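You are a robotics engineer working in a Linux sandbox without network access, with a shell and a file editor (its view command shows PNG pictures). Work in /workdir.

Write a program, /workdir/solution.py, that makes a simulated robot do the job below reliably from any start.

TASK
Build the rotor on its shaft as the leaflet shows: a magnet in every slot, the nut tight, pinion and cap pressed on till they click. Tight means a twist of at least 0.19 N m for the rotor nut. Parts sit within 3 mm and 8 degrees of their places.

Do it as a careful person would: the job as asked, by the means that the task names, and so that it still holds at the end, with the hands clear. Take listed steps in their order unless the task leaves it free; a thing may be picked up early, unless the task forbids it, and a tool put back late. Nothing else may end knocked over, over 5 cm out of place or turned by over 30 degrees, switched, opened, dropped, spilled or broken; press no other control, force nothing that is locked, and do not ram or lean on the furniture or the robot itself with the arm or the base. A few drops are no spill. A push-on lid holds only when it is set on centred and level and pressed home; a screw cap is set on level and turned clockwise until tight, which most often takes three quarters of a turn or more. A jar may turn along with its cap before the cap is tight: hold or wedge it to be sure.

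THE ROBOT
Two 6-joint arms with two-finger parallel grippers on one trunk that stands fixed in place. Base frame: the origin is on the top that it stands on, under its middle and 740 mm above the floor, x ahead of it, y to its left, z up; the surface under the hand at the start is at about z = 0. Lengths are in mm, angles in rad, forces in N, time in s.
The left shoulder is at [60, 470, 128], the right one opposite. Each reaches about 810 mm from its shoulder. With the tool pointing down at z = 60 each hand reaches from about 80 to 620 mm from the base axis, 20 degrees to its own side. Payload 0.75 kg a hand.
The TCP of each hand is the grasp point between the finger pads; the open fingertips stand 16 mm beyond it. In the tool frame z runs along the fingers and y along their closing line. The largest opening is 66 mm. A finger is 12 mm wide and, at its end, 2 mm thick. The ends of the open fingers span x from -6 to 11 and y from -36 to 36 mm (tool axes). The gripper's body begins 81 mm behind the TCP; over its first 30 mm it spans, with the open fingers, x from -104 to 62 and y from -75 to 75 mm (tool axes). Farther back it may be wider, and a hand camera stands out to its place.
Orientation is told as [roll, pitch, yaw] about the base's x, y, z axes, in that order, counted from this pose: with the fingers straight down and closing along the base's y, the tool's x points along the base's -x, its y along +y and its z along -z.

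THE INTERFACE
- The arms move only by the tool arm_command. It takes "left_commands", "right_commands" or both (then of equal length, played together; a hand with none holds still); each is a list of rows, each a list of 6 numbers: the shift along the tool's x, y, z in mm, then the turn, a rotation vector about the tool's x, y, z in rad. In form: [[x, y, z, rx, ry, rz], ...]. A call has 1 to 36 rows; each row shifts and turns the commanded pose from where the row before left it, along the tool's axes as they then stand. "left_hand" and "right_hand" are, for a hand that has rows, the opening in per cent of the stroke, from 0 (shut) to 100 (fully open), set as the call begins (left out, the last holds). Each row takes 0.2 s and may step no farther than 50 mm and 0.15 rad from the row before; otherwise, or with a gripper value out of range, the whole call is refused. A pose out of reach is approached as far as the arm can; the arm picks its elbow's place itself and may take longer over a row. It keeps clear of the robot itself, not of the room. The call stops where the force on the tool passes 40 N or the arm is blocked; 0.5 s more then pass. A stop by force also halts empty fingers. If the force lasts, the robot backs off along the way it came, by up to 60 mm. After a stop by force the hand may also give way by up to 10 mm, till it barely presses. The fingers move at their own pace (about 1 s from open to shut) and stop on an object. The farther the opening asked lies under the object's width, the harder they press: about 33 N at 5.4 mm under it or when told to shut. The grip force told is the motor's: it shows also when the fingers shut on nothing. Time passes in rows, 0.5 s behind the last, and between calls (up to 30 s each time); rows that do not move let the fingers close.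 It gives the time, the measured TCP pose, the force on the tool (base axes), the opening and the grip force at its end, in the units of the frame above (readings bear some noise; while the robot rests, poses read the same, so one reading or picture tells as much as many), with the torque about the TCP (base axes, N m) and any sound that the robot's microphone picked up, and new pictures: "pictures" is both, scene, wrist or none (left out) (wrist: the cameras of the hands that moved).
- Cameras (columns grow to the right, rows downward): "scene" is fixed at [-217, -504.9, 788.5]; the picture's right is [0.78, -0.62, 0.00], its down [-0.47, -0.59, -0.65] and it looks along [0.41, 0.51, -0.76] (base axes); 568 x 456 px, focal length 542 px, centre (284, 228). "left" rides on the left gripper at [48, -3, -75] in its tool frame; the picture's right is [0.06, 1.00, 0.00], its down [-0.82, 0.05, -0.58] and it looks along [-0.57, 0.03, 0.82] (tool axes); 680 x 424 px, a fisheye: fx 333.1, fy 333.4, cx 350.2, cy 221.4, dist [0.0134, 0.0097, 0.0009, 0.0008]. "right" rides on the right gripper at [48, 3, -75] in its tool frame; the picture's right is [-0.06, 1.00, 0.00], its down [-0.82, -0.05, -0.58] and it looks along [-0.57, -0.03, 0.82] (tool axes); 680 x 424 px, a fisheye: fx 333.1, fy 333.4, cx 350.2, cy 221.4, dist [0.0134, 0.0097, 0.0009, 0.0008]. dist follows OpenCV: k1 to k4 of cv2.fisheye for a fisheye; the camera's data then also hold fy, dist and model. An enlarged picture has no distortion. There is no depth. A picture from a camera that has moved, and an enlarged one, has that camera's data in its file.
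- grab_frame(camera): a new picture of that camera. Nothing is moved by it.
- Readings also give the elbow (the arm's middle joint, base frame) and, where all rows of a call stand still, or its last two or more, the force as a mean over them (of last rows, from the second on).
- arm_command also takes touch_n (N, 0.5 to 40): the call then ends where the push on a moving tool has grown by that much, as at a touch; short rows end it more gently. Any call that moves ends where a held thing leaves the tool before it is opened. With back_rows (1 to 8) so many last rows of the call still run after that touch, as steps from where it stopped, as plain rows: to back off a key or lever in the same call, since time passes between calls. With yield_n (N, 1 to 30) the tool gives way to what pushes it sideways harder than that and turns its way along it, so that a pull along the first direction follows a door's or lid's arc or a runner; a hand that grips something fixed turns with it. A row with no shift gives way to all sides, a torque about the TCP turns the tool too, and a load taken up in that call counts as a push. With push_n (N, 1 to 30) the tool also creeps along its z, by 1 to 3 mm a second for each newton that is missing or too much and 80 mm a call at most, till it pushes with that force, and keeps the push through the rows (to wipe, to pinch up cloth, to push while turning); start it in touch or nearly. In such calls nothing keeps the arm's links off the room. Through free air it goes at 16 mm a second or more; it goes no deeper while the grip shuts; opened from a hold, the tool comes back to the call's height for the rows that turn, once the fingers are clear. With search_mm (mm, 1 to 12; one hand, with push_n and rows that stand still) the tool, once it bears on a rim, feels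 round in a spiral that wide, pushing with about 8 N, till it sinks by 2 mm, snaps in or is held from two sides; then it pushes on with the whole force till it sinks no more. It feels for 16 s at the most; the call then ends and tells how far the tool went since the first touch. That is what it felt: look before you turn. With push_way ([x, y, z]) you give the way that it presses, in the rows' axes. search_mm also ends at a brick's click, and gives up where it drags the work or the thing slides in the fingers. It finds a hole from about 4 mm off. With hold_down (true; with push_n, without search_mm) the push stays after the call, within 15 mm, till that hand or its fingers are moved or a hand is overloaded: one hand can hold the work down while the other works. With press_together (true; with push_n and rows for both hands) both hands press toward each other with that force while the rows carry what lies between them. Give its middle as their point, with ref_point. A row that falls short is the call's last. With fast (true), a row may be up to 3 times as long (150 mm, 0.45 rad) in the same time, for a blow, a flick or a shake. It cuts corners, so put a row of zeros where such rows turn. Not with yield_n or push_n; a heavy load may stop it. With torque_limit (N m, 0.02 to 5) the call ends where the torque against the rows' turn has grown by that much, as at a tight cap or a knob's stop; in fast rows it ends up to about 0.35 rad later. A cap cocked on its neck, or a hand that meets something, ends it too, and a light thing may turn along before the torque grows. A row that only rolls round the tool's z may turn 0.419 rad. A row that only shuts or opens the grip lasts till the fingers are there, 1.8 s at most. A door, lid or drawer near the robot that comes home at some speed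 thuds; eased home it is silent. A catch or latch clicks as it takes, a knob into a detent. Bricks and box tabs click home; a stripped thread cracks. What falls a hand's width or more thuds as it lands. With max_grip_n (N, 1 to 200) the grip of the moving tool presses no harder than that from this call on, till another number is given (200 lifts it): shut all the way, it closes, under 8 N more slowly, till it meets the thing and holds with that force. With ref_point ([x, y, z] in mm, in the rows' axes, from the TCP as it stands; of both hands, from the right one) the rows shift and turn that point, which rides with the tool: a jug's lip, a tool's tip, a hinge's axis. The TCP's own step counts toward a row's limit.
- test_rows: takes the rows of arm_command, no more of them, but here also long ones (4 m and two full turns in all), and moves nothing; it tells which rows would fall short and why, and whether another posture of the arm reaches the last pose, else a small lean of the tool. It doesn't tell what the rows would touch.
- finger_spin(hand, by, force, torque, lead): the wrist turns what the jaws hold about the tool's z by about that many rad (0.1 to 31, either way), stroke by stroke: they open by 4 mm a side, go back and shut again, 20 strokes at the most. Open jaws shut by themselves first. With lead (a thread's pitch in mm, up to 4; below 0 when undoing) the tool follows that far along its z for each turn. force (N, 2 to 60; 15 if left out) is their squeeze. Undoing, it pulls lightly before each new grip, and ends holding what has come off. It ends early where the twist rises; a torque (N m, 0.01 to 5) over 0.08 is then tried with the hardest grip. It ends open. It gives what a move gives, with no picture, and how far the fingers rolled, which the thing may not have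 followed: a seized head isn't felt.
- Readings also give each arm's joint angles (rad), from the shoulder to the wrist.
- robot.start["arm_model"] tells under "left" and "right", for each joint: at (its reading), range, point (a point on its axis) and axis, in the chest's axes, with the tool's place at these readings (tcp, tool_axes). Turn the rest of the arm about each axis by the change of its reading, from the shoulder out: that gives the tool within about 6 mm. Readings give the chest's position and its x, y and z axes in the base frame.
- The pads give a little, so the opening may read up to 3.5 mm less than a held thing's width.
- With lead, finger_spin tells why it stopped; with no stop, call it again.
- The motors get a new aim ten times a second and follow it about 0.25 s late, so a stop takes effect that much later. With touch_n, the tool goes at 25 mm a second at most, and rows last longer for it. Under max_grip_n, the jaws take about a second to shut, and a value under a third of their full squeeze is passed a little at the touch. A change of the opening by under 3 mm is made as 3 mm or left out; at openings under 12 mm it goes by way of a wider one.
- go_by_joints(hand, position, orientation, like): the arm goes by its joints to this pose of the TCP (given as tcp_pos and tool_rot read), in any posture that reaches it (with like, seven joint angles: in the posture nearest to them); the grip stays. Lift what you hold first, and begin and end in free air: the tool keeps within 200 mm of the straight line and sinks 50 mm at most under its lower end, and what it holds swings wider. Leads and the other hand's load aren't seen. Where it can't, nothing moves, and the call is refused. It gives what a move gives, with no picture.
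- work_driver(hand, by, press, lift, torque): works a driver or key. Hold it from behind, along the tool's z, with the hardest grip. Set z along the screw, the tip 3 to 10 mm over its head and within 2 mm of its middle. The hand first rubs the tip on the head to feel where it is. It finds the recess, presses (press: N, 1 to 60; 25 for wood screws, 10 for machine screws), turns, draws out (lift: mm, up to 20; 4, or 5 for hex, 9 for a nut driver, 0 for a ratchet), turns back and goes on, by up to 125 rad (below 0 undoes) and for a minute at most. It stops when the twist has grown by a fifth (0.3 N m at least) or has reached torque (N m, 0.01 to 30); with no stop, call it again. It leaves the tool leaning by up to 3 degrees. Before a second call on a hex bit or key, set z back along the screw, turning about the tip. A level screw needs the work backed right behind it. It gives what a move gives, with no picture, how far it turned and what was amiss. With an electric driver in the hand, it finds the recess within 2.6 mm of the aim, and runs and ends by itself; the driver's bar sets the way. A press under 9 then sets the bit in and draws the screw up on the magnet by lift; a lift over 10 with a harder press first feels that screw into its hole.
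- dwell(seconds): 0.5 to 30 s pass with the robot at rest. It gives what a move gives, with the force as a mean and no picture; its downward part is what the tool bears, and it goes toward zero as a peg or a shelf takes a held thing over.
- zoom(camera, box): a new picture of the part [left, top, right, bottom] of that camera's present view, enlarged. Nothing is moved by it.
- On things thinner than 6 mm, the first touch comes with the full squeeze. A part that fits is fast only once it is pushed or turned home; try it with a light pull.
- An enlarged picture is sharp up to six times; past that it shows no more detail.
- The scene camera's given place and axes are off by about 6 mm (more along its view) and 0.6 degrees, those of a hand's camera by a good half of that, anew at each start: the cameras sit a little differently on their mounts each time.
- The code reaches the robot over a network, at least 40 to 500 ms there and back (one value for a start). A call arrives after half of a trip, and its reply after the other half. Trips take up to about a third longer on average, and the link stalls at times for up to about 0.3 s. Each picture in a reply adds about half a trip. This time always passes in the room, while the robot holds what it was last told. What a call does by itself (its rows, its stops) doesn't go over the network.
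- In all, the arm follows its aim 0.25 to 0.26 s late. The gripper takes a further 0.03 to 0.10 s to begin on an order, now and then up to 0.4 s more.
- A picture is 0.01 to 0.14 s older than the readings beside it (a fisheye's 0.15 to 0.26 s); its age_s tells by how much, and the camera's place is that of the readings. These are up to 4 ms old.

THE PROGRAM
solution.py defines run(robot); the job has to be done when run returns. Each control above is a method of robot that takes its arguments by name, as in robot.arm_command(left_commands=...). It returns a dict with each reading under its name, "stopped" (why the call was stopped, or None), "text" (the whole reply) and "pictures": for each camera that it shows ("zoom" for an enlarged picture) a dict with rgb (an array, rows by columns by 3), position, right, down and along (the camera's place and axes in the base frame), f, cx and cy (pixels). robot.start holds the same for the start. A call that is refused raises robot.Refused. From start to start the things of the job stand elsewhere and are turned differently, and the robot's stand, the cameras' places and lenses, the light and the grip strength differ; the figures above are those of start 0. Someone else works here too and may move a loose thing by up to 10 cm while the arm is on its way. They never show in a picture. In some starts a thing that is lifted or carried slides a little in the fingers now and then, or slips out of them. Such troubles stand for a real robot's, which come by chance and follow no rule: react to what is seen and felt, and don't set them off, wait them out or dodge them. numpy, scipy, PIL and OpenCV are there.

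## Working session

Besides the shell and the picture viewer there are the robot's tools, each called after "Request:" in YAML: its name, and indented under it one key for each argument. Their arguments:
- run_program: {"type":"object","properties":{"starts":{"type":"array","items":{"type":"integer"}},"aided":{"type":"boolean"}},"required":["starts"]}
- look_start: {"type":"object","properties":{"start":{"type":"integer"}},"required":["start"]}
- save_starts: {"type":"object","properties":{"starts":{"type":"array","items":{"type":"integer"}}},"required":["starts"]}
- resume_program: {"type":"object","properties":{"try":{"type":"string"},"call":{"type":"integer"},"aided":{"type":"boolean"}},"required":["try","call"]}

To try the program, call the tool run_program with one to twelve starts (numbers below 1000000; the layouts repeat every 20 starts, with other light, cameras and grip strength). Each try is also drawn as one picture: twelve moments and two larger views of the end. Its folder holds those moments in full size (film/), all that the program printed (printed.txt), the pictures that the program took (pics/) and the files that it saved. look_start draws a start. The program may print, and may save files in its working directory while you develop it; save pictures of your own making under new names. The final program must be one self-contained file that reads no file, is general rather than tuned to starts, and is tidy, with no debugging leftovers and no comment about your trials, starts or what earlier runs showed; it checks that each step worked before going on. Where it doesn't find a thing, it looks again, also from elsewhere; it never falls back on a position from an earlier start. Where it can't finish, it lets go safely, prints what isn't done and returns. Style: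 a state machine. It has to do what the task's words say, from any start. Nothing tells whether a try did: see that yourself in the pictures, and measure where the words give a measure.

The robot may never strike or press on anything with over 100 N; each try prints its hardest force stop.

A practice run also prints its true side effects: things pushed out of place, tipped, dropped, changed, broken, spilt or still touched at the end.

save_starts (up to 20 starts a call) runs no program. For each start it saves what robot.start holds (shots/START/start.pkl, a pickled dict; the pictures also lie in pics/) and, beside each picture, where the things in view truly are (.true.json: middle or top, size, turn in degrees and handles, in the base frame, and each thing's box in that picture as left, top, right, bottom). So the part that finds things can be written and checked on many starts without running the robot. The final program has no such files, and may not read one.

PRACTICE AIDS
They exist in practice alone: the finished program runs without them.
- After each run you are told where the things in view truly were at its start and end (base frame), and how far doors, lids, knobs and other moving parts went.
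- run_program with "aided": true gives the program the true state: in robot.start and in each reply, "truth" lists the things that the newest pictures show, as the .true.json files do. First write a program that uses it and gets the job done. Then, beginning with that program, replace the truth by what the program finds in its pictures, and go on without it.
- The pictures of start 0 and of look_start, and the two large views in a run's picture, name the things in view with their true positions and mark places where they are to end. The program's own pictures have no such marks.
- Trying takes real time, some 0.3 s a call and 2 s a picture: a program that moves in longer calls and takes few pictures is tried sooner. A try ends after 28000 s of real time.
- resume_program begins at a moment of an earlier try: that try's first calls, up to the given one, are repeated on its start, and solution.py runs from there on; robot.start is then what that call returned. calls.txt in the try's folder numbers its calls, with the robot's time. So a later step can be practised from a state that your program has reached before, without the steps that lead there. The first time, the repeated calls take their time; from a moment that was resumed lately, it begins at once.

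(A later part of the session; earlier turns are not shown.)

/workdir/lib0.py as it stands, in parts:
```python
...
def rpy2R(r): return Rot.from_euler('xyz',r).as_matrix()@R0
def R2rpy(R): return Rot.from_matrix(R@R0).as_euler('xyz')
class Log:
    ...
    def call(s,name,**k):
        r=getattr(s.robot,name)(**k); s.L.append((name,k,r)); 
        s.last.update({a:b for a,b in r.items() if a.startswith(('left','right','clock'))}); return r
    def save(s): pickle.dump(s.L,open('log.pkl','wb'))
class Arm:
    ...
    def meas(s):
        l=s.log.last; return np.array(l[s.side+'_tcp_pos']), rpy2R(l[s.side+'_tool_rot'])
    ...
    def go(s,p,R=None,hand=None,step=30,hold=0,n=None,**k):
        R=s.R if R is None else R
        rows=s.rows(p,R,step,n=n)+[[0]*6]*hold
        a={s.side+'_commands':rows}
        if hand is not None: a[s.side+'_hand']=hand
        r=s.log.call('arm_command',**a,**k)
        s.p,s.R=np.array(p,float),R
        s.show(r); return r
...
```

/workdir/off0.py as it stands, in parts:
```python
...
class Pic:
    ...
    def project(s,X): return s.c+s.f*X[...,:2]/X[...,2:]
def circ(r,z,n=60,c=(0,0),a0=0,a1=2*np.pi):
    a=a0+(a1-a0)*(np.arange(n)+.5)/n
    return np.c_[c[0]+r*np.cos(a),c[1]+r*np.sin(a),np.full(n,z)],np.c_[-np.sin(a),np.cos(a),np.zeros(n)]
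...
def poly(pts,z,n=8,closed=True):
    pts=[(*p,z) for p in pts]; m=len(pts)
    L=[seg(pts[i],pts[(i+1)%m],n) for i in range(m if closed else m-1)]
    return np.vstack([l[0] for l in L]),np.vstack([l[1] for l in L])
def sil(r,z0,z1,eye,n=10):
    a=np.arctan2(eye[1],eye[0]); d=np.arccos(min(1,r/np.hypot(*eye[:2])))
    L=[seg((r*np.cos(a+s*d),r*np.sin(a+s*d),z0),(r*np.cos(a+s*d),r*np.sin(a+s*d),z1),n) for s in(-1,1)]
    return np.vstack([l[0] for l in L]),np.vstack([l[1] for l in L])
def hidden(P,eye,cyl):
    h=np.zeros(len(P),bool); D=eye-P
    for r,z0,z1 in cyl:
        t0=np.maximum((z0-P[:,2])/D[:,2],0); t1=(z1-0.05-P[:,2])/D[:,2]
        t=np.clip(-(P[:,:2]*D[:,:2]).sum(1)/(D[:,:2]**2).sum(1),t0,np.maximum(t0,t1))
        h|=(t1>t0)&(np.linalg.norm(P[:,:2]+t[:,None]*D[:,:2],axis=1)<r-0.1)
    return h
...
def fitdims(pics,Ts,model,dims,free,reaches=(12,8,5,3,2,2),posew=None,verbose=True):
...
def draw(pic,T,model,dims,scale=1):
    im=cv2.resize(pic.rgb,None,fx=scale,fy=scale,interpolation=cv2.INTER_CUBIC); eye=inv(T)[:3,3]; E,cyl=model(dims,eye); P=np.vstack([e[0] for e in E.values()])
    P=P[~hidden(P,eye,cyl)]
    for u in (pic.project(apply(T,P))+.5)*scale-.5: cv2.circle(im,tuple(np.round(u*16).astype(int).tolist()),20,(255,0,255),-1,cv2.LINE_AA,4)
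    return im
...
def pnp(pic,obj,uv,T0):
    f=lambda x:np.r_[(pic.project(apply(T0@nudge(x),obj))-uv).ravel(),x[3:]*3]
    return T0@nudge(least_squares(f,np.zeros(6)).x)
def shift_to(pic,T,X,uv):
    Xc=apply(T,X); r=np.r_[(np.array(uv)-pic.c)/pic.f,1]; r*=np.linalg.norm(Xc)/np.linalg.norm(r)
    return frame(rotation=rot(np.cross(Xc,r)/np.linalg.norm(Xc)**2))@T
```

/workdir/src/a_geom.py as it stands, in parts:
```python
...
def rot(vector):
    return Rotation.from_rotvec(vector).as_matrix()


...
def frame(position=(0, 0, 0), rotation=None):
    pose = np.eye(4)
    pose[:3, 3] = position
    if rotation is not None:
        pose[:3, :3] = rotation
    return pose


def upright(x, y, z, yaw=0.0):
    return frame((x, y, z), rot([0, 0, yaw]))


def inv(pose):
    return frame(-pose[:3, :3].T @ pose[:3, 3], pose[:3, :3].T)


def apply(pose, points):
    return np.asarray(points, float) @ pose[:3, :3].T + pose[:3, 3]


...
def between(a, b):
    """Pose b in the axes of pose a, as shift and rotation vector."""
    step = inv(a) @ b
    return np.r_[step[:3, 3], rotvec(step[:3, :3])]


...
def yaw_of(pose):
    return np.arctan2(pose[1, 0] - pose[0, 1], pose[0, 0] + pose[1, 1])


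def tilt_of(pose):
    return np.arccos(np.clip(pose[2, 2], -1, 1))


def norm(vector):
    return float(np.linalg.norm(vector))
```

View /tmp/a.png

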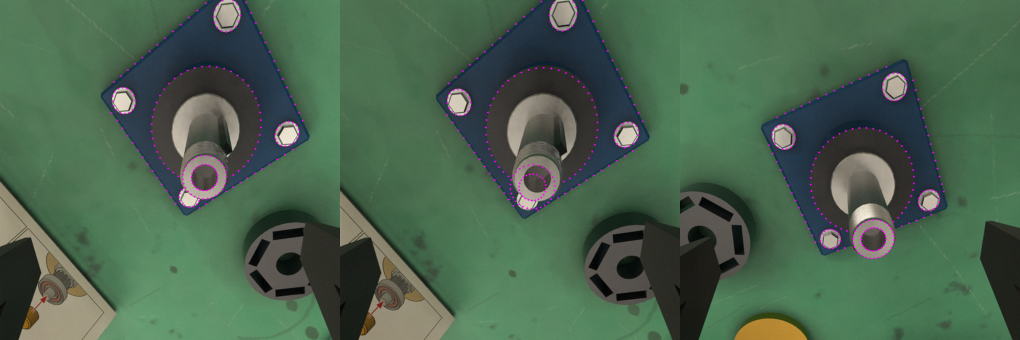

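```bash
cd /workdir
cat > solution.py <<'E'
import sys,os; sys.path.insert(0,'/workdir')
from lib0 import *; from kin0 import Kin
def run(robot):
    so=sys.stdout; sys.stdout=open('out.txt','w')
    L=Log(robot); B=Arm(L,'right')
    B.go([250,-300,200],rpy2R([0,0,0]))
    B.go([200,-150,190],rpy2R([0,0,1]))
    B.go([200,-50,130],rpy2R([0,0,1]))
    K=Kin(robot.start,'right')
    qr=lambda:np.array(L.last['right_joint angles'])[[0,1,3,4,5,6]]
    q0=K.ik(B.p,B.R,qr()); out=[]
    def goq(q):
        p,R=K.fk(q)
        r=L.call('go_by_joints',hand='right',position=p.tolist(),orientation=R2rpy(R).tolist(),like=np.insert(q,2,0).tolist())
        out.append((q,qr(),K.ik(*B.meas(),qr()),r['clock']))
    for i in range(4): goq(q0)
    x=0
    for d in [2]*14+[-2]*28+[2]*14+[0]*3:
        x+=d; goq(q0+x*1e-3*np.array([1,-2,1,1,1,1]))
    for d in [60,0,0,-60,0,0,-60,0,0,60,0,0,35,-35,-35,35,1,1,1,1,1,1,1,1,1,1]:
        x+=d; goq(q0+x*1e-3*np.array([1,-1,1,1,1,1]))
    pickle.dump((q0,out),open('q.pkl','wb'))
    L.save(); sys.stdout.close(); sys.stdout=so
E
cat > plotq.py <<'E'
import pickle,glob,numpy as np,cv2,sys
D=sorted(glob.glob('runs/*'))[-1]
q0,out=pickle.load(open(D+'/q.pkl','rb'))
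A=np.array([np.r_[o[0]-q0,o[1]-q0,o[2]-q0] for o in out])*1e3
im=np.full((900,1500,3),255,np.uint8)
for j in range(6):
    ox,oy=(j%2)*750,(j//2)*300+150
    for y in range(-60,61,10): cv2.line(im,(ox,int(oy-y*2.3)),(ox+740,int(oy-y*2.3)),(220,220,220) if y else (120,120,120))
    for k,c in ((0,(0,0,0)),(6,(0,0,255)),(12,(255,0,0))):
        pts=np.c_[ox+np.arange(len(A))*740/len(A),oy-A[:,k+j]*2.3].astype(np.int32); cv2.polylines(im,[pts],False,c,1,cv2.LINE_AA)
cv2.imwrite('/tmp/b.png',im); print(np.diff([o[3] for o in out]).round(1)[::6])
E
```

```text
(no output)
```

Request:
run_program:
  starts: [14]

```text
start 14: the program ran to its end; ended at 84 s after 92 calls; force stops 0; side effects: none; picture: runs/007_start14/film.png
truly, at the start (base frame, mm): brass end ring middle [104.0, 97.0, 4.0], turned -141.0 degrees; brass end ring middle [77.0, 239.0, 4.0], turned 156.0 degrees; slotted rotor core middle [201.0, 90.0, 10.0], turned 156.0 degrees; slotted rotor core middle [198.0, 263.0, 10.0], turned -161.0 degrees; rotor magnet middle [0.0, -150.0, 16.0], turned -71.0 degrees; rotor magnet middle [12.0, -184.0, 16.0], turned -71.0 degrees; rotor magnet middle [24.0, -218.0, 16.0], turned -71.0 degrees; rotor magnet middle [36.0, -252.0, 16.0], turned -71.0 degrees; rotor magnet middle [48.0, -286.0, 16.0], turned -71.0 degrees; rotor magnet middle [60.0, -320.0, 16.0], turned -71.0 degrees; rotor magnet middle [62.0, -128.0, 16.0], turned -71.0 degrees; rotor magnet middle [74.0, -162.0, 16.0], turned -71.0 degrees; rotor magnet middle [86.0, -196.0, 16.0], turned -71.0 degrees; rotor magnet middle [98.0, -230.0, 16.0], turned -71.0 degrees; rotor magnet middle [110.0, -264.0, 16.0], turned -71.0 degrees; rotor magnet middle [122.0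, -298.0, 16.0], turned -71.0 degrees
truly, at the end (base frame, mm): brass end ring middle [104.0, 97.0, 4.0], turned -141.0 degrees; brass end ring middle [77.0, 239.0, 4.0], turned 156.0 degrees; slotted rotor core middle [201.0, 90.0, 10.0], turned 156.0 degrees; slotted rotor core middle [198.0, 263.0, 10.0], turned -161.0 degrees; rotor magnet middle [0.0, -150.0, 16.0], turned -71.0 degrees; rotor magnet middle [12.0, -184.0, 16.0], turned -71.0 degrees; rotor magnet middle [24.0, -218.0, 16.0], turned -71.0 degrees; rotor magnet middle [36.0, -252.0, 16.0], turned -71.0 degrees; rotor magnet middle [48.0, -286.0, 16.0], turned -71.0 degrees; rotor magnet middle [60.0, -320.0, 16.0], turned -71.0 degrees; rotor magnet middle [62.0, -128.0, 16.0], turned -71.0 degrees; rotor magnet middle [74.0, -162.0, 16.0], turned -71.0 degrees; rotor magnet middle [86.0, -196.0, 16.0], turned -71.0 degrees; rotor magnet middle [98.0, -230.0, 16.0], turned -71.0 degrees; rotor magnet middle [110.0, -264.0, 16.0], turned -71.0 degrees; rotor magnet middle [122.0, -298.0, 16.0], turned -71.0 degrees
```

```bash
cd /workdir; python3 plotq.py
```

```text
[0.9 1.  0.9 0.9 0.9 0.9 0.9 0.9 0.8 0.8 0.9 0.9 1.  0.8 0.9]
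```

View /tmp/b.png

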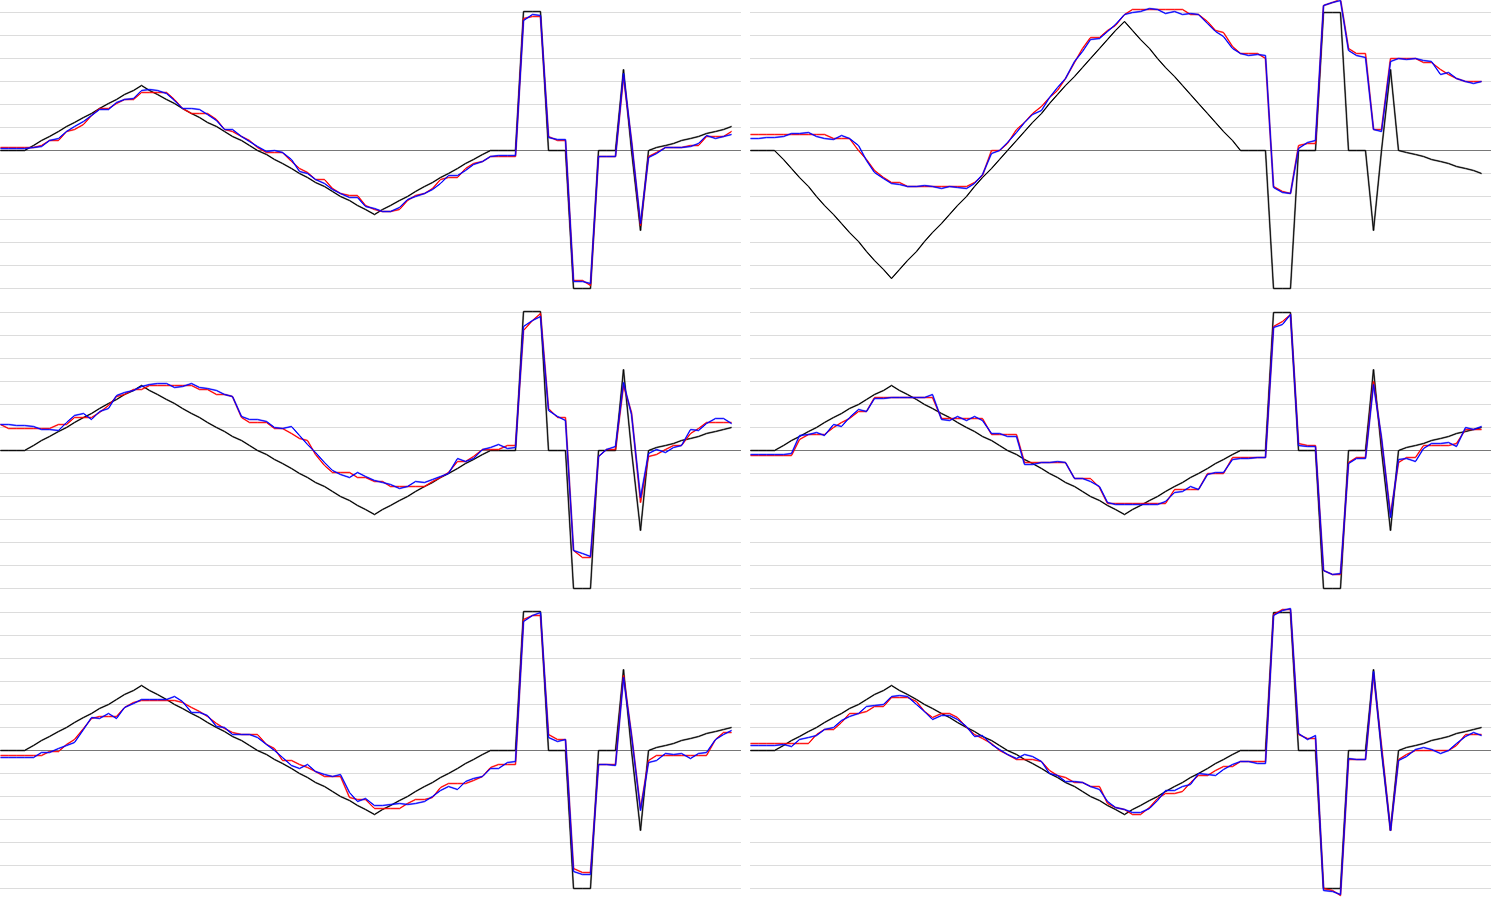

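```bash
cd /workdir
cat > solution.py <<'E'
import sys,os; sys.path.insert(0,'/workdir')
from lib0 import *; from kin0 import Kin
def run(robot):
    so=sys.stdout; sys.stdout=open('out.txt','w')
    L=Log(robot); B=Arm(L,'right')
    B.go([250,-300,200],rpy2R([0,0,0]))
    B.go([200,-150,190],rpy2R([0,0,1]))
    B.go([200,-50,130],rpy2R([0,0,1]))
    L.call('go_by_joints',hand='right',position=[200,-50,130],orientation=[0,0,1])
    K=Kin(robot.start,'right')
    qr=lambda:np.array(L.last['right_joint angles'])[[0,1,3,4,5,6]]
    q0=K.ik(B.p,B.R,qr()); out=[]
    def goq(q,w):
        p,R=K.fk(q)
        rows=B.rows(p,R,n=1)+[[0,0,0,0,0,w],[0,0,0,0,0,-w]]; B.p,B.R=p,R
        r=L.call('arm_command',right_commands=rows)
        out.append((q,qr(),K.ik(*B.meas(),qr()),r['clock']))
    x=0
    for w in (0.015,0.06):
      for d in [0,0]+[2]*14+[-2]*28+[2]*14:
        x+=d; goq(q0+x*1e-3*np.array([1,-2,1,1,1,1]),w)
    pickle.dump((q0,out),open('q.pkl','wb'))
    L.save(); sys.stdout.close(); sys.stdout=so
E
```

```text
(no output)
```

Request:
run_program:
  starts: [14]

```text
start 14: the program ran to its end; ended at 155 s after 120 calls; force stops 0; side effects: none; picture: runs/008_start14/film.png
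truly, at the start (base frame, mm): brass end ring middle [104.0, 97.0, 4.0], turned -141.0 degrees; brass end ring middle [77.0, 239.0, 4.0], turned 156.0 degrees; slotted rotor core middle [201.0, 90.0, 10.0], turned 156.0 degrees; slotted rotor core middle [198.0, 263.0, 10.0], turned -161.0 degrees; rotor magnet middle [0.0, -150.0, 16.0], turned -71.0 degrees; rotor magnet middle [12.0, -184.0, 16.0], turned -71.0 degrees; rotor magnet middle [24.0, -218.0, 16.0], turned -71.0 degrees; rotor magnet middle [36.0, -252.0, 16.0], turned -71.0 degrees; rotor magnet middle [48.0, -286.0, 16.0], turned -71.0 degrees; rotor magnet middle [60.0, -320.0, 16.0], turned -71.0 degrees; rotor magnet middle [62.0, -128.0, 16.0], turned -71.0 degrees; rotor magnet middle [74.0, -162.0, 16.0], turned -71.0 degrees; rotor magnet middle [86.0, -196.0, 16.0], turned -71.0 degrees; rotor magnet middle [98.0, -230.0, 16.0], turned -71.0 degrees; rotor magnet middle [110.0, -264.0, 16.0], turned -71.0 degrees; rotor magnet middle [122.0, -298.0, 16.0], turned -71.0 degrees
truly, at the end (base frame, mm): brass end ring middle [104.0, 97.0, 4.0], turned -141.0 degrees; brass end ring middle [77.0, 239.0, 4.0], turned 156.0 degrees; slotted rotor core middle [201.0, 90.0, 10.0], turned 156.0 degrees; slotted rotor core middle [198.0, 263.0, 10.0], turned -161.0 degrees; rotor magnet middle [0.0, -150.0, 16.0], turned -71.0 degrees; rotor magnet middle [12.0, -184.0, 16.0], turned -71.0 degrees; rotor magnet middle [24.0, -218.0, 16.0], turned -71.0 degrees; rotor magnet middle [36.0, -252.0, 16.0], turned -71.0 degrees; rotor magnet middle [48.0, -286.0, 16.0], turned -71.0 degrees; rotor magnet middle [60.0, -320.0, 16.0], turned -71.0 degrees; rotor magnet middle [62.0, -128.0, 16.0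], turned -71.0 degrees; rotor magnet middle [74.0, -162.0, 16.0], turned -71.0 degrees; rotor magnet middle [86.0, -196.0, 16.0], turned -71.0 degrees; rotor magnet middle [98.0, -230.0, 16.0], turned -71.0 degrees; rotor magnet middle [110.0, -264.0, 16.0], turned -71.0 degrees; rotor magnet middle [122.0, -298.0, 16.0], turned -71.0 degrees
```

```bash
cd /workdir; python3 plotq.py
```

```text
[1.3 1.3 1.3 1.3 1.2 1.3 1.3 1.2 1.3 1.3 1.2 1.3 1.3 1.3 1.3 1.2 1.2 1.2
 1.2 1.2]
```

View /tmp/b.png

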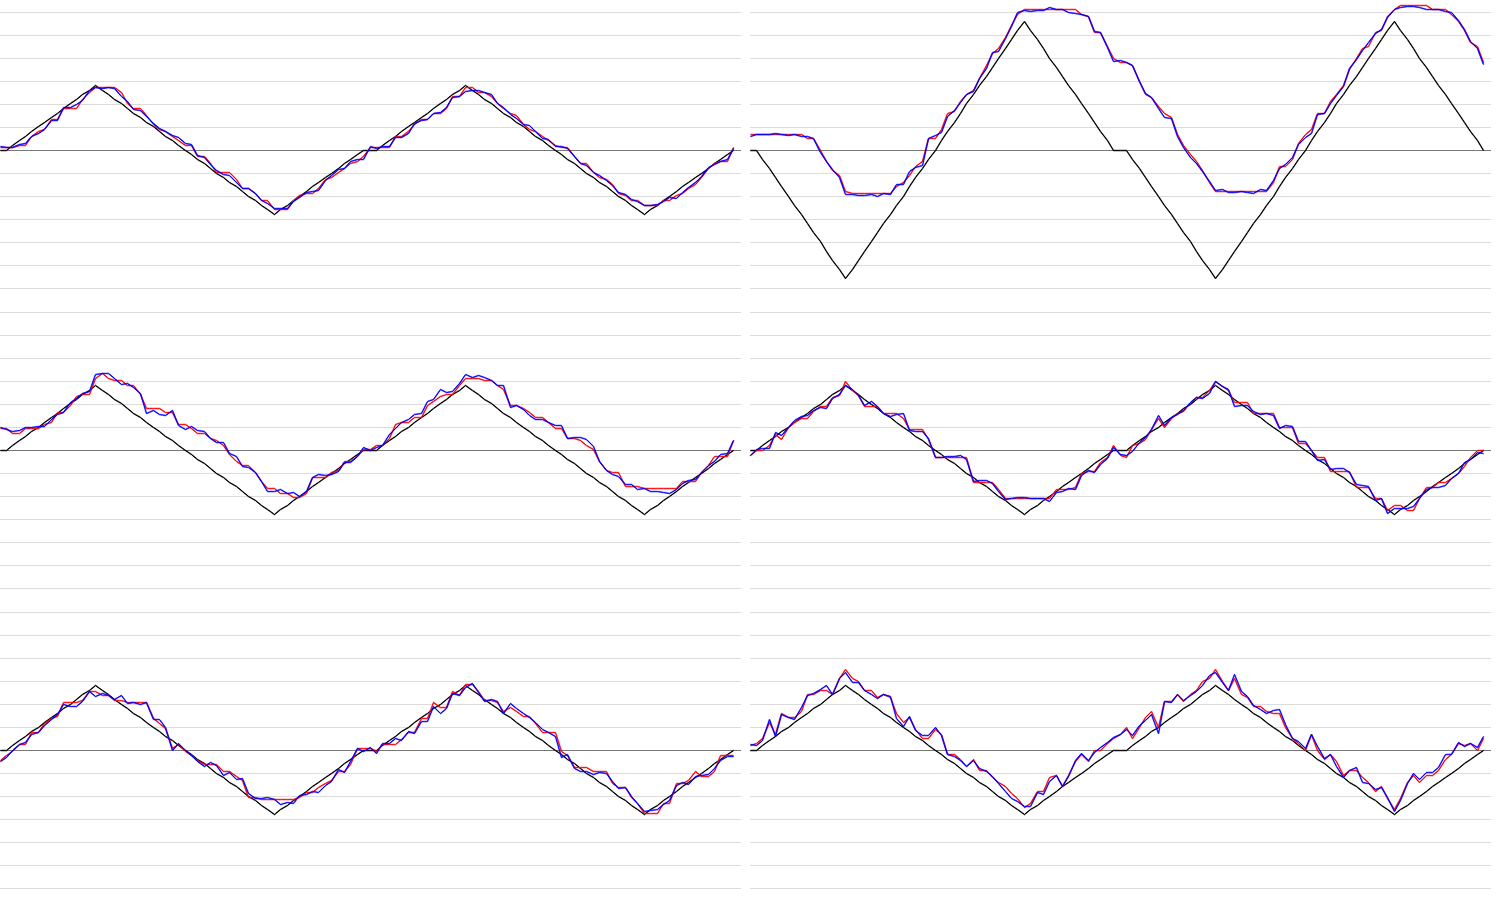

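```bash
cd /workdir
cat > /tmp/g5.py <<'E'
import sys,json; sys.path.insert(0,'/workdir')
from off0 import *
L4,L5,L6=[pickle.load(open(f'/workdir/runs/00{i}_start14/log.pkl','rb')) for i in(4,5,6)]
Z=lambda L,i:Pic(L[i][2]['pictures']['zoom'])
def init(p,W,uv,model,d,yaws=(0,),rng=12):
    g=cv2.GaussianBlur(p.img,(0,0),1.5); gx=cv2.Sobel(g,cv2.CV_32F,1,0)/8;gy=cv2.Sobel(g,cv2.CV_32F,0,1)/8
    m=gx**2+gy**2;i=m.argmax(2)[...,None];gx=np.take_along_axis(gx,i,2)[...,0];gy=np.take_along_axis(gy,i,2)[...,0];m=np.hypot(gx,gy)+6;gx/=m;gy/=m
    best=(-1,)
    for a in yaws:
      for sc in np.arange(.86,1.15,.02):
       for tl in (-3,0,3):
        T=shift_to(p,inv(p.pose)@W@upright(0,0,0,np.radians(a)),[0,0,0],uv); T[:3,3]*=sc; T[:3,:3]=rot([np.radians(tl),0,0])@T[:3,:3]
        eye=inv(T)[:3,3];E,cyl=model(d,eye);P=np.vstack([e[0] for e in E.values()]);Tn=np.vstack([e[1] for e in E.values()]);k=~hidden(P,eye,cyl);P=P[k];Tn=Tn[k]
        u=p.project(apply(T,P));t=p.project(apply(T,P+.1*Tn))-u;t/=np.linalg.norm(t,axis=1)[:,None]
        s=np.arange(-rng,rng+1,2)
        U=np.clip(u[:,0,None,None].round().astype(int)+s[None,None,:],0,679);V=np.clip(u[:,1,None,None].round().astype(int)+s[None,:,None],0,679)
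        S=np.abs(gx[V,U]*t[:,1,None,None]-gy[V,U]*t[:,0,None,None]).mean(0); iy,ix=np.unravel_index(S.argmax(),S.shape)
        if S.max()>best[0]: best=(S.max(),shift_to(p,T,[0,0,0],np.array(uv)+[s[ix],s[iy]]))
    return best[1]
def go(name,model,d,free,views,W,yaws=(0,),reaches=(6,6,4,3,2,2)):
    pics=[Z(L,i) for L,i,uv in views]; Ts=[init(p,W,v[2],model,d,yaws) for p,v in zip(pics,views)]
    Ts,d=fitdims(pics,Ts,model,d,free,reaches=reaches)
    print(name,'dist ratio',[round(norm(T[:3,3])/norm(W[:3,3]-p.pose[:3,3]),3) for p,T in zip(pics,Ts)],'tilt',[round(np.degrees(tilt_of(p.pose@T)),1) for p,T in zip(pics,Ts)])
    p,T=pics[-1],Ts[-1]; u=(p.project(T[:3,3])*1.4).astype(int); im=draw(p,T,model,d,1.4); y=np.clip(u[1]-330,0,952-520);x=np.clip(u[0]-260,0,952-520)
    return im[y:y+520,x:x+520]
hexa=lambda af:[(af/np.sqrt(3)*np.cos(a),af/np.sqrt(3)*np.sin(a)) for a in np.radians(30+60*np.arange(6))]
def bear(d,eye): return {'o':circ(15,d['zo'],50),'bot':circ(15,-d['h'],50),'r1':circ(d['r1'],d['z1'],40),'r2':circ(d['r2'],d['z2'],30),'b':circ(d['rb'],d['zb'],24),'t':circ(d['rt'],0,40)},[(15,-d['h'],-.7)]
def nut(d,eye): return {'hex':poly(hexa(24),0,10),'b':circ(d['rb'],d['zb'],40),'bot':poly(hexa(24),-d['h'],10)},[(12,-d['h'],0)]
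def cap(d,eye): return {'t':circ(d['rt'],0,40),'c':circ(8.5,d['zc'],40),'s':sil(8.5,-d['h'],d['zc'],eye),'bot':circ(8.5,-d['h'],40)},[(8.5,-d['h'],d['zc'])]
ims=[go('bearing',bear,dict(zo=-.6,h=9,r1=12.5,z1=-.5,r2=7.8,z2=-.5,rb=5.2,zb=-.7,rt=13.6),['zo','h','r1','z1','r2','z2','rb','zb','rt'],[(L4,4,(224/.8,324/.8)),(L5,4,(168/.6,201/.6)),(L6,4,(189/.7,286/.7))],upright(303,228,9))]
ims+=[go('nut',nut,dict(rb=8.2,zb=-.3,h=9),['rb','zb','h'],[(L4,7,((739-544)/.8,276/.8)),(L5,8,((573-408)/.6,211/.6)),(L6,8,((657-475)/.7,308/.7))],upright(204,196,9),np.arange(0,60,3))]
ims+=[go('cap',cap,dict(rt=7,zc=-1.5,h=16),['rt','zc','h'],[(L4,41,(280/.7,277/.7)),(L5,24,(256/.6,(599-408)/.6)),(L6,20,(217/.7,(787-475)/.7))],upright(288,-181,16))]
def gear(ph,rt,wt,rr,wr):
    S=[]
    for k in range(12):
        R=rot([0,0,np.radians(ph+30*k)])[:2,:2]; S.append([R@p for p in[(rr,-wr),(rt,-wt),(rt,wt),(rr,wr)]])
    return S
def block(d,eye):
    a=d['a'];E={'b':poly([(a,a),(-a,a),(-a,-a),(a,-a)],0,14),'bb':poly([(a,a),(-a,a),(-a,-a),(a,-a)],-d['h'],14)}
    E['top']=circ(d['rt'],d['zt'],30); E['ch']=circ(5,d['zch'],30); E['sil']=sil(5,d['zg']+8,d['zch'],eye)
    g=[poly(s,d['zg'],2,False) for s in gear(d['ph'],d['ro'],d['wt'],d['ro']-2,d['wr'])]; E['g']=np.vstack([x[0] for x in g]),np.vstack([x[1] for x in g])
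    return E,[(5,0,d['zch']),(10,0,d['zg']),(a,-d['h'],0)]
pickle.dump(ims,open('/tmp/ims.pkl','wb'))
pics=[Z(L4,44),Z(L4,47),Z(L5,28),Z(L6,24)]
cor=[np.array([(688,40),(903,199),(753,381),(565,268)])-[475,0],np.array([(1077,116),(1342,157),(1288,362),(1051,351)])-[950,0],None,np.array([(514,528),(879,536),(831,755),(564,747)])-[475,475]]
top=[(721-475,298),(1216-950,345),None,(689-475,829-475)]
for j in(0,1,3):
    p=pics[j];best=None
    for a in range(0,360,90):
        T0=inv(p.pose)@upright(226,-157,20,np.radians(a+30)); o=np.array([(25,25,0),(25,-25,0),(-25,-25,0),(-25,25,0)])
        T=pnp(p,o,cor[j]/.7,T0); e=norm(between(T0,T)[3:])
        if best is None or e<best[0]: best=(e,T,a)
    T=best[1]; zs=np.arange(20,60,.25); e=[norm(p.project(apply(T,[0,0,z]))-np.array(top[j])/.7) for z in zs]
    print(j,best[2],(p.pose@T)[:3,3],np.degrees(yaw_of(p.pose@T)),'ztop',zs[np.argmin(e)],min(e)); cor[j]=T@upright(0,0,0,-np.radians(best[2]))
pickle.dump(cor,open('/tmp/blk.pkl','wb'))
d=dict(a=25,h=20,rt=4,zt=40,zch=39,zg=19,ph=0,ro=10.5,wt=.5,wr=1.2)
ims.append(draw(pics[3],cor[3],block,d)[50:570,50:570])
save(ims,cols=4,scale=.8)
E
python3 /tmp/g5.py
```

```text
{'zo': -0.681, 'h': 8.89, 'r1': 12.284, 'z1': -0.714, 'r2': 7.849, 'z2': -0.695, 'rb': 5.123, 'zb': -0.698, 'rt': 12.957}
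{'o': (126, 0.27), 'bot': (43, 0.67), 'r1': (113, 0.22), 'r2': (83, 0.3), 'b': (64, 0.11), 't': (91, 0.16)}
bearing dist ratio [1.003, 0.97, 1.011] tilt [np.float64(0.7), np.float64(3.9), np.float64(1.8)]
{'rb': 8.2, 'zb': -0.3, 'h': 8.035}
{'hex': (180, 0.14), 'bot': (73, 0.05)}
nut dist ratio [0.985, 1.004, 1.015] tilt [np.float64(1.4), np.float64(5.0), np.float64(1.8)]
{'rt': 6.987, 'zc': -1.503, 'h': 14.924}
{'t': (120, 0.17), 'c': (120, 0.2), 's': (56, 0.25), 'bot': (59, 0.22)}
cap dist ratio [0.963, 0.992, 0.939] tilt [np.float64(3.2), np.float64(3.5), np.float64(3.2)]
0 90 [ 217.204 -156.997   25.204] 144.86641715672653 ztop 31.5 0.8559529649484042
1 180 [ 223.364 -155.745   28.388] -125.13673324736168 ztop 32.0 2.611414441889186
3 180 [ 220.646 -163.917   26.543] -125.09521521768107 ztop 31.5 1.0693959847423842
```

View /tmp/a.png

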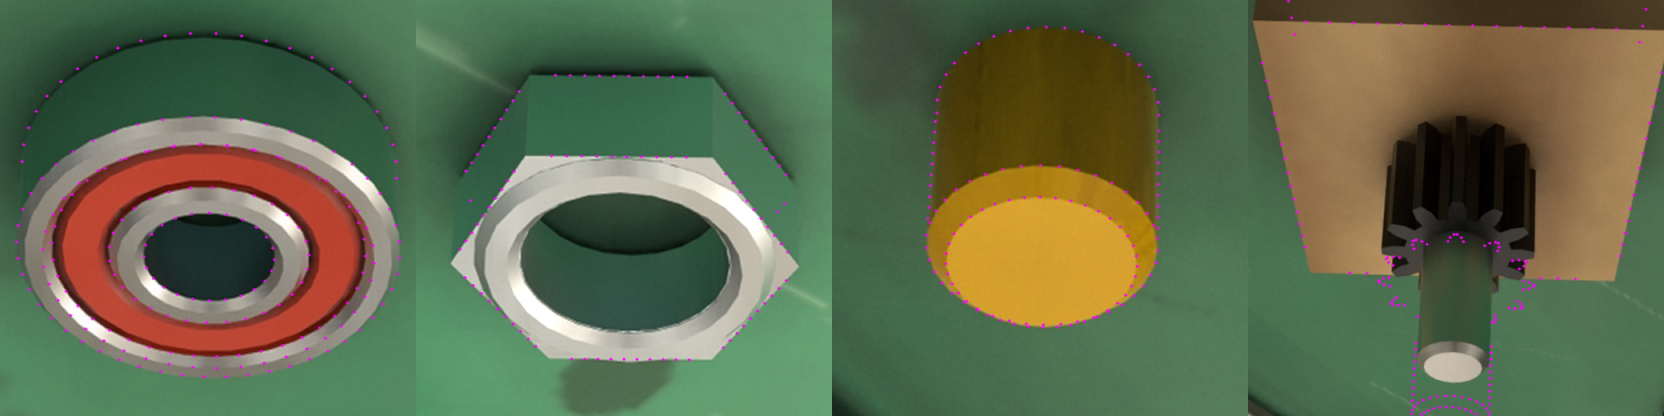

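```bash
cd /workdir; sed -n '1,26p' /tmp/g5.py > /tmp/g6.py; cat >> /tmp/g6.py <<'E'
def gear(ph,rt,wt,rr,wr):
    return [[rot([0,0,np.radians(ph+30*k)])[:2,:2]@p for p in[(rr,-wr),(rt,-wt),(rt,wt),(rr,wr)]] for k in range(12)]
def block(d,eye):
    a=d['a'];E={'b':poly([(a,a),(-a,a),(-a,-a),(a,-a)],0,14),'bb':poly([(a,a),(-a,a),(-a,-a),(a,-a)],-d['h'],14)}
    E['top']=circ(d['rt'],d['zt'],30); E['ch']=circ(d['rj'],d['zch'],30); E['sil']=sil(d['rj'],d['zg']+8,d['zch'],eye)
    g=[poly(s,d['zg'],2,False) for s in gear(d['ph'],d['ro'],d['wt'],d['ro']-2,d['wr'])]; E['g']=np.vstack([x[0] for x in g]),np.vstack([x[1] for x in g])
    return E,[(5,0,d['zch']),(10,0,d['zg']),(a,-d['h'],0)]
cor=pickle.load(open('/tmp/blk.pkl','rb')); pics=[Z(L4,44),Z(L4,47),Z(L6,24)]; Ts=[cor[j].copy() for j in(0,1,3)]
for T in Ts: T[:3,3]*=26/25
print([np.degrees(yaw_of(p.pose@T)) for p,T in zip(pics,Ts)])
d=dict(a=26,h=20,rt=3.9,zt=33,zch=32,zg=14,ph=0,ro=10.5,wt=.5,wr=1.2,rj=5)
Ts,d=fitdims(pics,Ts,block,d,[k for k in d if k!='a'],reaches=(5,8,8,5,3,2,2)); print([(p.pose@T)[:3,3] for p,T in zip(pics,Ts)])
ims=[draw(pics[2],Ts[2],block,d)[50:570,50:570]]
def nut(d,eye): return {'hex':poly(hexa(24),0,10),'b':circ(d['rb'],d['zb'],40),'bot':poly(hexa(24),-8,10),'c1':circ(d['r1'],d['z1'],40),'c2':circ(d['r2'],d['z2'],40),'c3':circ(d['r3'],d['z3'],40)},[(7,-8,-1)]
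ims+=[go('nut',nut,dict(rb=8.2,zb=0,r1=9.2,z1=1,r2=11,z2=1,r3=11.9,z3=0),['rb','zb','r1','z1','r2','z2','r3','z3'],[(L4,7,((739-544)/.8,276/.8)),(L6,8,((657-475)/.7,308/.7)),(L5,8,((573-408)/.6,211/.6))],upright(204,196,9),np.arange(0,60,3))]
def mag(d,eye):
    c=d['c'];E={'top':poly([(2.5-c,9-c),(-2.5+c,9-c),(-2.5+c,-9+c),(2.5-c,-9+c)],0,8)}
    s=np.sign(eye[0]); E['f']=seg((2.5*s,-8,-d['cz']),(2.5*s,8,-d['cz']),12); E['s']=seg((d['sx']*s,-8,-d['h']),(d['sx']*s,8,-d['h']),12)
    E['e1']=seg((2*s,9,-2),(2*s,9,-7));E['e2']=seg((2*s,-9,-2),(2*s,-9,-7))
    return E,[]
ims+=[go('mag',mag,dict(c=.7,cz=.7,sx=2.9,h=12),['c','cz','h'],[(L6,28,((1170-950)/.7,(643-475)/.7))],upright(110,-264,26,np.radians(-71)))]
# fingers
L3=pickle.load(open('/workdir/runs/003_start14/log.pkl','rb'))
def ray(p,uv): return np.r_[(np.array(uv)-p.c)/p.f,1]
for i,w,pts in ((39,66,[[(114,242),(123,308)],[(583,267),(566,329)]]),(41,20.2,[[(245,303),(246,405)],[(469,317),(456,414)]])):
    p=Z(L3,i); m=L3[i-1][2]; 
    from lib0 import rpy2R
    M=inv(frame(m['left_tcp_pos'],rpy2R(m['left_tool_rot'])))@p.pose
    for k in range(2):
        a,b=M[:3,:3]@ray(p,pts[0][k]),M[:3,:3]@ray(p,pts[1][k])
        s=np.linalg.lstsq(np.c_[-a,b],[0,w,0],rcond=None)[0]; print(w,k,M[:3,3],M[:3,3]+s[0]*a,M[:3,3]+s[1]*b)
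save(ims,cols=4,scale=.9)
E
python3 /tmp/g6.py
```

```text
[np.float64(54.86641715672654), np.float64(54.86326675263834), np.float64(54.90478478231895)]
{'h': 20.75, 'rt': 3.938, 'zt': 33.245, 'zch': 32.168, 'zg': 14.517, 'ph': 0.014, 'ro': 10.909, 'wt': 0.728, 'wr': 1.329, 'rj': 4.975}
{'b': (149, 0.06), 'bb': (46, 0.09), 'top': (90, 0.09), 'ch': (85, 0.19), 'sil': (60, 0.23), 'g': (179, 0.13)}
[array([ 218.665, -156.864,   20.976]), array([ 223.869, -152.426,   23.274]), array([ 223.29 , -160.072,   22.706])]
{'rb': 8.233, 'zb': 0.014, 'r1': 9.258, 'z1': 1.012, 'r2': 11.023, 'z2': 1.0, 'r3': 11.895, 'z3': 0.153}
{'hex': (179, 0.18), 'b': (120, 0.27), 'bot': (119, 0.18), 'c1': (119, 0.27), 'c2': (117, 0.3), 'c3': (117, 0.5)}
nut dist ratio [0.985, 1.014, 1.003] tilt [np.float64(1.4), np.float64(1.8), np.float64(4.7)]
{'c': 0.88, 'cz': 0.235, 'h': 12.0}
{'top': (16, 0.06), 'f': (12, 0.07), 'e1': (8, 0.02)}
mag dist ratio [0.941] tilt [np.float64(2.1)]
66 0 [ 47.195  -3.584 -74.153] [  9.67  -32.919  15.031] [ 9.969 33.08  15.156]
66 1 [ 47.195  -3.584 -74.153] [ -0.416 -32.851  14.766] [ 0.032 33.145 15.005]
20.2 0 [ 47.586  -3.772 -74.862] [ 10.306 -10.161  14.447] [10.218 10.038 14.411]
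20.2 1 [ 47.586  -3.772 -74.862] [ -0.206 -10.012  14.93 ] [-0.001 10.185 15.038]
```

View /tmp/a.png

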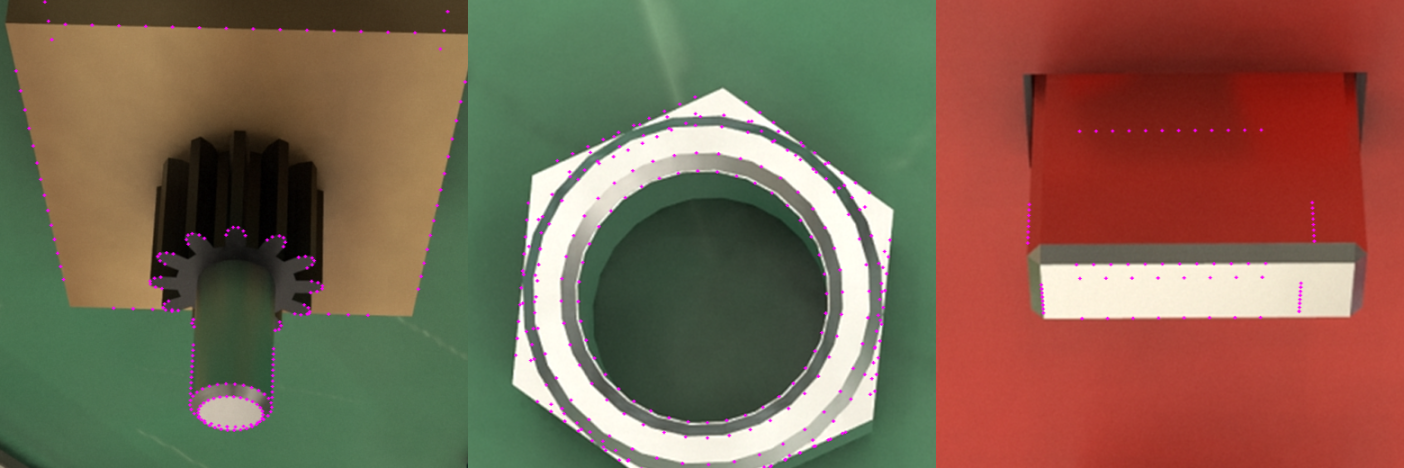

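```bash
cd /workdir
cat > solution.py <<'E'
import sys,os; sys.path.insert(0,'/workdir')
from lib0 import *; from kin0 import Kin
def run(robot):
    so=sys.stdout; sys.stdout=open('out.txt','w')
    L=Log(robot); A=Arm(L,'left')
    p=robot.start['pictures']['scene']
    P=np.array([200,60,300.]); A.go([250,250,320],rpy2R([0,0,0])); 
    d=P-p['position']; az=np.arctan2(d[1],d[0])
    for yaw,hand in ((az,100),(az-np.pi/2,100),(az-np.pi,35)):
        A.go(P,rpy2R([0,0,yaw]),hand=hand,hold=4)
        d=P+[0,0,80]-p['position']; z=d@p['along']; u=p['cx']+p['f']*(d@p['right'])/z; v=p['cy']+p['f']*(d@p['down'])/z
        L.call('zoom',camera='scene',box=[int(u-75),int(v-60),int(u+75),int(v+60)])
    A.go([200,100,250],rpy2R([0,0,-np.pi/2]),hand=100)
    for z in (20,60,160,250):
      for yaw in (0,-45,-90,-135,-180,-225,90,45):
        R=rpy2R([0,0,np.radians(yaw)]); rows=[]
        dy=np.radians(yaw+90); rows.append([0,0,0,0,0,-dy])
        rows.append(list(R.T@(np.array([0,220,z])-A.p))+[0,0,0])
        rows+= [list(R.T@[0,-6,0])+[0,0,0]]*33
        r=L.call('test_rows',left_commands=[[float(x) for x in q] for q in rows]); print(z,yaw,r['text'][:330].replace('\n',' '))
    L.save(); sys.stdout.close(); sys.stdout=so
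E
```

```text
(no output)
```

Request:
run_program:
  starts: [13]

```text
start 13: the program ran to its end; ended at 31 s after 40 calls; force stops 0; side effects: none; picture: runs/009_start13/film.png
truly, at the start (base frame, mm): brass end ring middle [99.0, 15.0, 4.0], turned -171.0 degrees; brass end ring middle [54.0, 104.0, 4.0], turned 154.0 degrees; slotted rotor core middle [199.0, 91.0, 10.0], turned 134.0 degrees; slotted rotor core middle [198.0, 213.0, 10.0], turned -169.0 degrees; rotor magnet middle [3.0, -152.0, 16.0], turned -65.0 degrees; rotor magnet middle [17.0, -185.0, 16.0], turned -65.0 degrees; rotor magnet middle [32.0, -218.0, 16.0], turned -65.0 degrees; rotor magnet middle [47.0, -250.0, 16.0], turned -65.0 degrees; rotor magnet middle [62.0, -283.0, 16.0], turned -65.0 degrees; rotor magnet middle [77.0, -316.0, 16.0], turned -65.0 degrees; rotor magnet middle [63.0, -125.0, 16.0], turned -65.0 degrees; rotor magnet middle [78.0, -157.0, 16.0], turned -65.0 degrees; rotor magnet middle [92.0, -190.0, 16.0], turned -65.0 degrees; rotor magnet middle [107.0, -223.0, 16.0], turned -65.0 degrees; rotor magnet middle [122.0, -256.0, 16.0], turned -65.0 degrees; rotor magnet middle [137.0, -288.0, 16.0], turned -65.0 degrees
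truly, at the end (base frame, mm): brass end ring middle [99.0, 15.0, 4.0], turned -171.0 degrees; brass end ring middle [54.0, 104.0, 4.0], turned 154.0 degrees; slotted rotor core middle [199.0, 91.0, 10.0], turned 134.0 degrees; slotted rotor core middle [198.0, 213.0, 10.0], turned -169.0 degrees; rotor magnet middle [3.0, -152.0, 16.0], turned -65.0 degrees; rotor magnet middle [17.0, -185.0, 16.0], turned -65.0 degrees; rotor magnet middle [32.0, -218.0, 16.0], turned -65.0 degrees; rotor magnet middle [47.0, -250.0, 16.0], turned -65.0 degrees; rotor magnet middle [62.0, -283.0, 16.0], turned -65.0 degrees; rotor magnet middle [77.0, -316.0, 16.0], turned -65.0 degrees; rotor magnet middle [63.0, -125.0, 16.0], turned -65.0 degrees; rotor magnet middle [78.0, -157.0, 16.0], turned -65.0 degrees; rotor magnet middle [92.0, -190.0, 16.0], turned -65.0 degrees; rotor magnet middle [107.0, -223.0, 16.0], turned -65.0 degrees; rotor magnet middle [122.0, -256.0, 16.0], turned -65.0 degrees; rotor magnet middle [137.0, -288.0, 16.0], turned -65.0 degrees
```

```bash
cd /workdir; D=$(ls -d runs/* | tail -1); sed -n '6,7p' $D/out.txt; tail -32 $D/out.txt | sed -E 's/^([0-9]+ -?[0-9]+) [^(]*\(row ([0-9]+): ([^;]*);.*/\1 r\2 \3/' | cut -c1-70 | paste - - ; python3 - <<'E'
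import glob
from off0 import *; from lib0 import rpy2R
D=sorted(glob.glob('runs/*'))[-1]
L=pickle.load(open(D+'/log.pkl','rb')); ims=[]
for n,(i) in enumerate([i for i,l in enumerate(L) if l[0]=='zoom']):
    p=Pic(L[i][2]['pictures']['zoom']); m=L[i-1][2]; T=inv(p.pose)@frame(m['left_tcp_pos'],rpy2R(m['left_tool_rot']))
    im=np.clip(255*(p.rgb/255.)**.5,0,255).astype(np.uint8); ax=[1,0,1][n]
    for a in range(-120,121,20):
        for z in range(-160,21,20):
            X=np.zeros(3);X[ax]=a;X[2]=z; cv2.circle(im,tuple(p.project(apply(T,X)).round().astype(int).tolist()),2,(255,0,0) if a==0 or z==0 else (255,255,0),-1)
    ims.append(im)
save(ims)
E
```

```text
20 0 left hand would fall short: row 22, 23, 24, 25, 26, 27, 28, 29, 30, 31, 32, 33, 34, 35 (row 22: the arm would meet the robot's body; short by 7.0 mm and 0.0 rad; no clear posture reaches the last pose from here)
20 -45 left hand would fall short: row 23, 24, 25, 26, 27, 28, 29, 30, 31, 32, 33, 34, 35 (row 23: the arm would meet the robot's body; short by 6.0 mm and 0.0 rad; no clear posture reaches the last pose from here)
20 0 r22 the arm would meet the robot's body	20 -45 r23 the arm would meet the robot's body
20 -90 r17 the arm would meet the robot's body	20 -135 r23 the arm would meet the robot's body
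20 -180 r22 the arm would meet the robot's body	20 -225 r23 the arm would meet the robot's body
20 90 r2 joint 6 at its end (1 is at the shoulder)	20 45 r24 the arm would meet the robot's body
60 0 r24 the arm would meet the robot's body	60 -45 r26 the arm would meet the robot's body
60 -90 r18 the arm would meet the robot's body	60 -135 r24 the arm would meet the robot's body
60 -180 r24 the arm would meet the robot's body	60 -225 r26 the arm would meet the robot's body
60 90 r2 joint 6 at its end (1 is at the shoulder)	60 45 r26 the arm would meet the robot's body
160 0 r27 the arm would meet the robot's body	160 -45 r26 the arm would meet the robot's body
160 -90 r32 the arm would meet the robot's body	160 -135 r21 the arm would meet the robot's body
160 -180 r27 the arm would meet the robot's body	160 -225 r26 the arm would meet the robot's body
160 90 r2 joint 6 at its end (1 is at the shoulder)	160 45 r29 the arm would meet the robot's body
250 0 every row is in reach	250 -45 r30 the arm would meet the robot's body
250 -90 r32 the arm would meet the robot's body	250 -135 r23 the arm would meet the robot's body
250 -180 r32 the arm would meet the robot's body	250 -225 r30 the arm would meet the robot's body
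250 90 r2 joint 6 at its end (1 is at the shoulder)	250 45 every row is in reach
```

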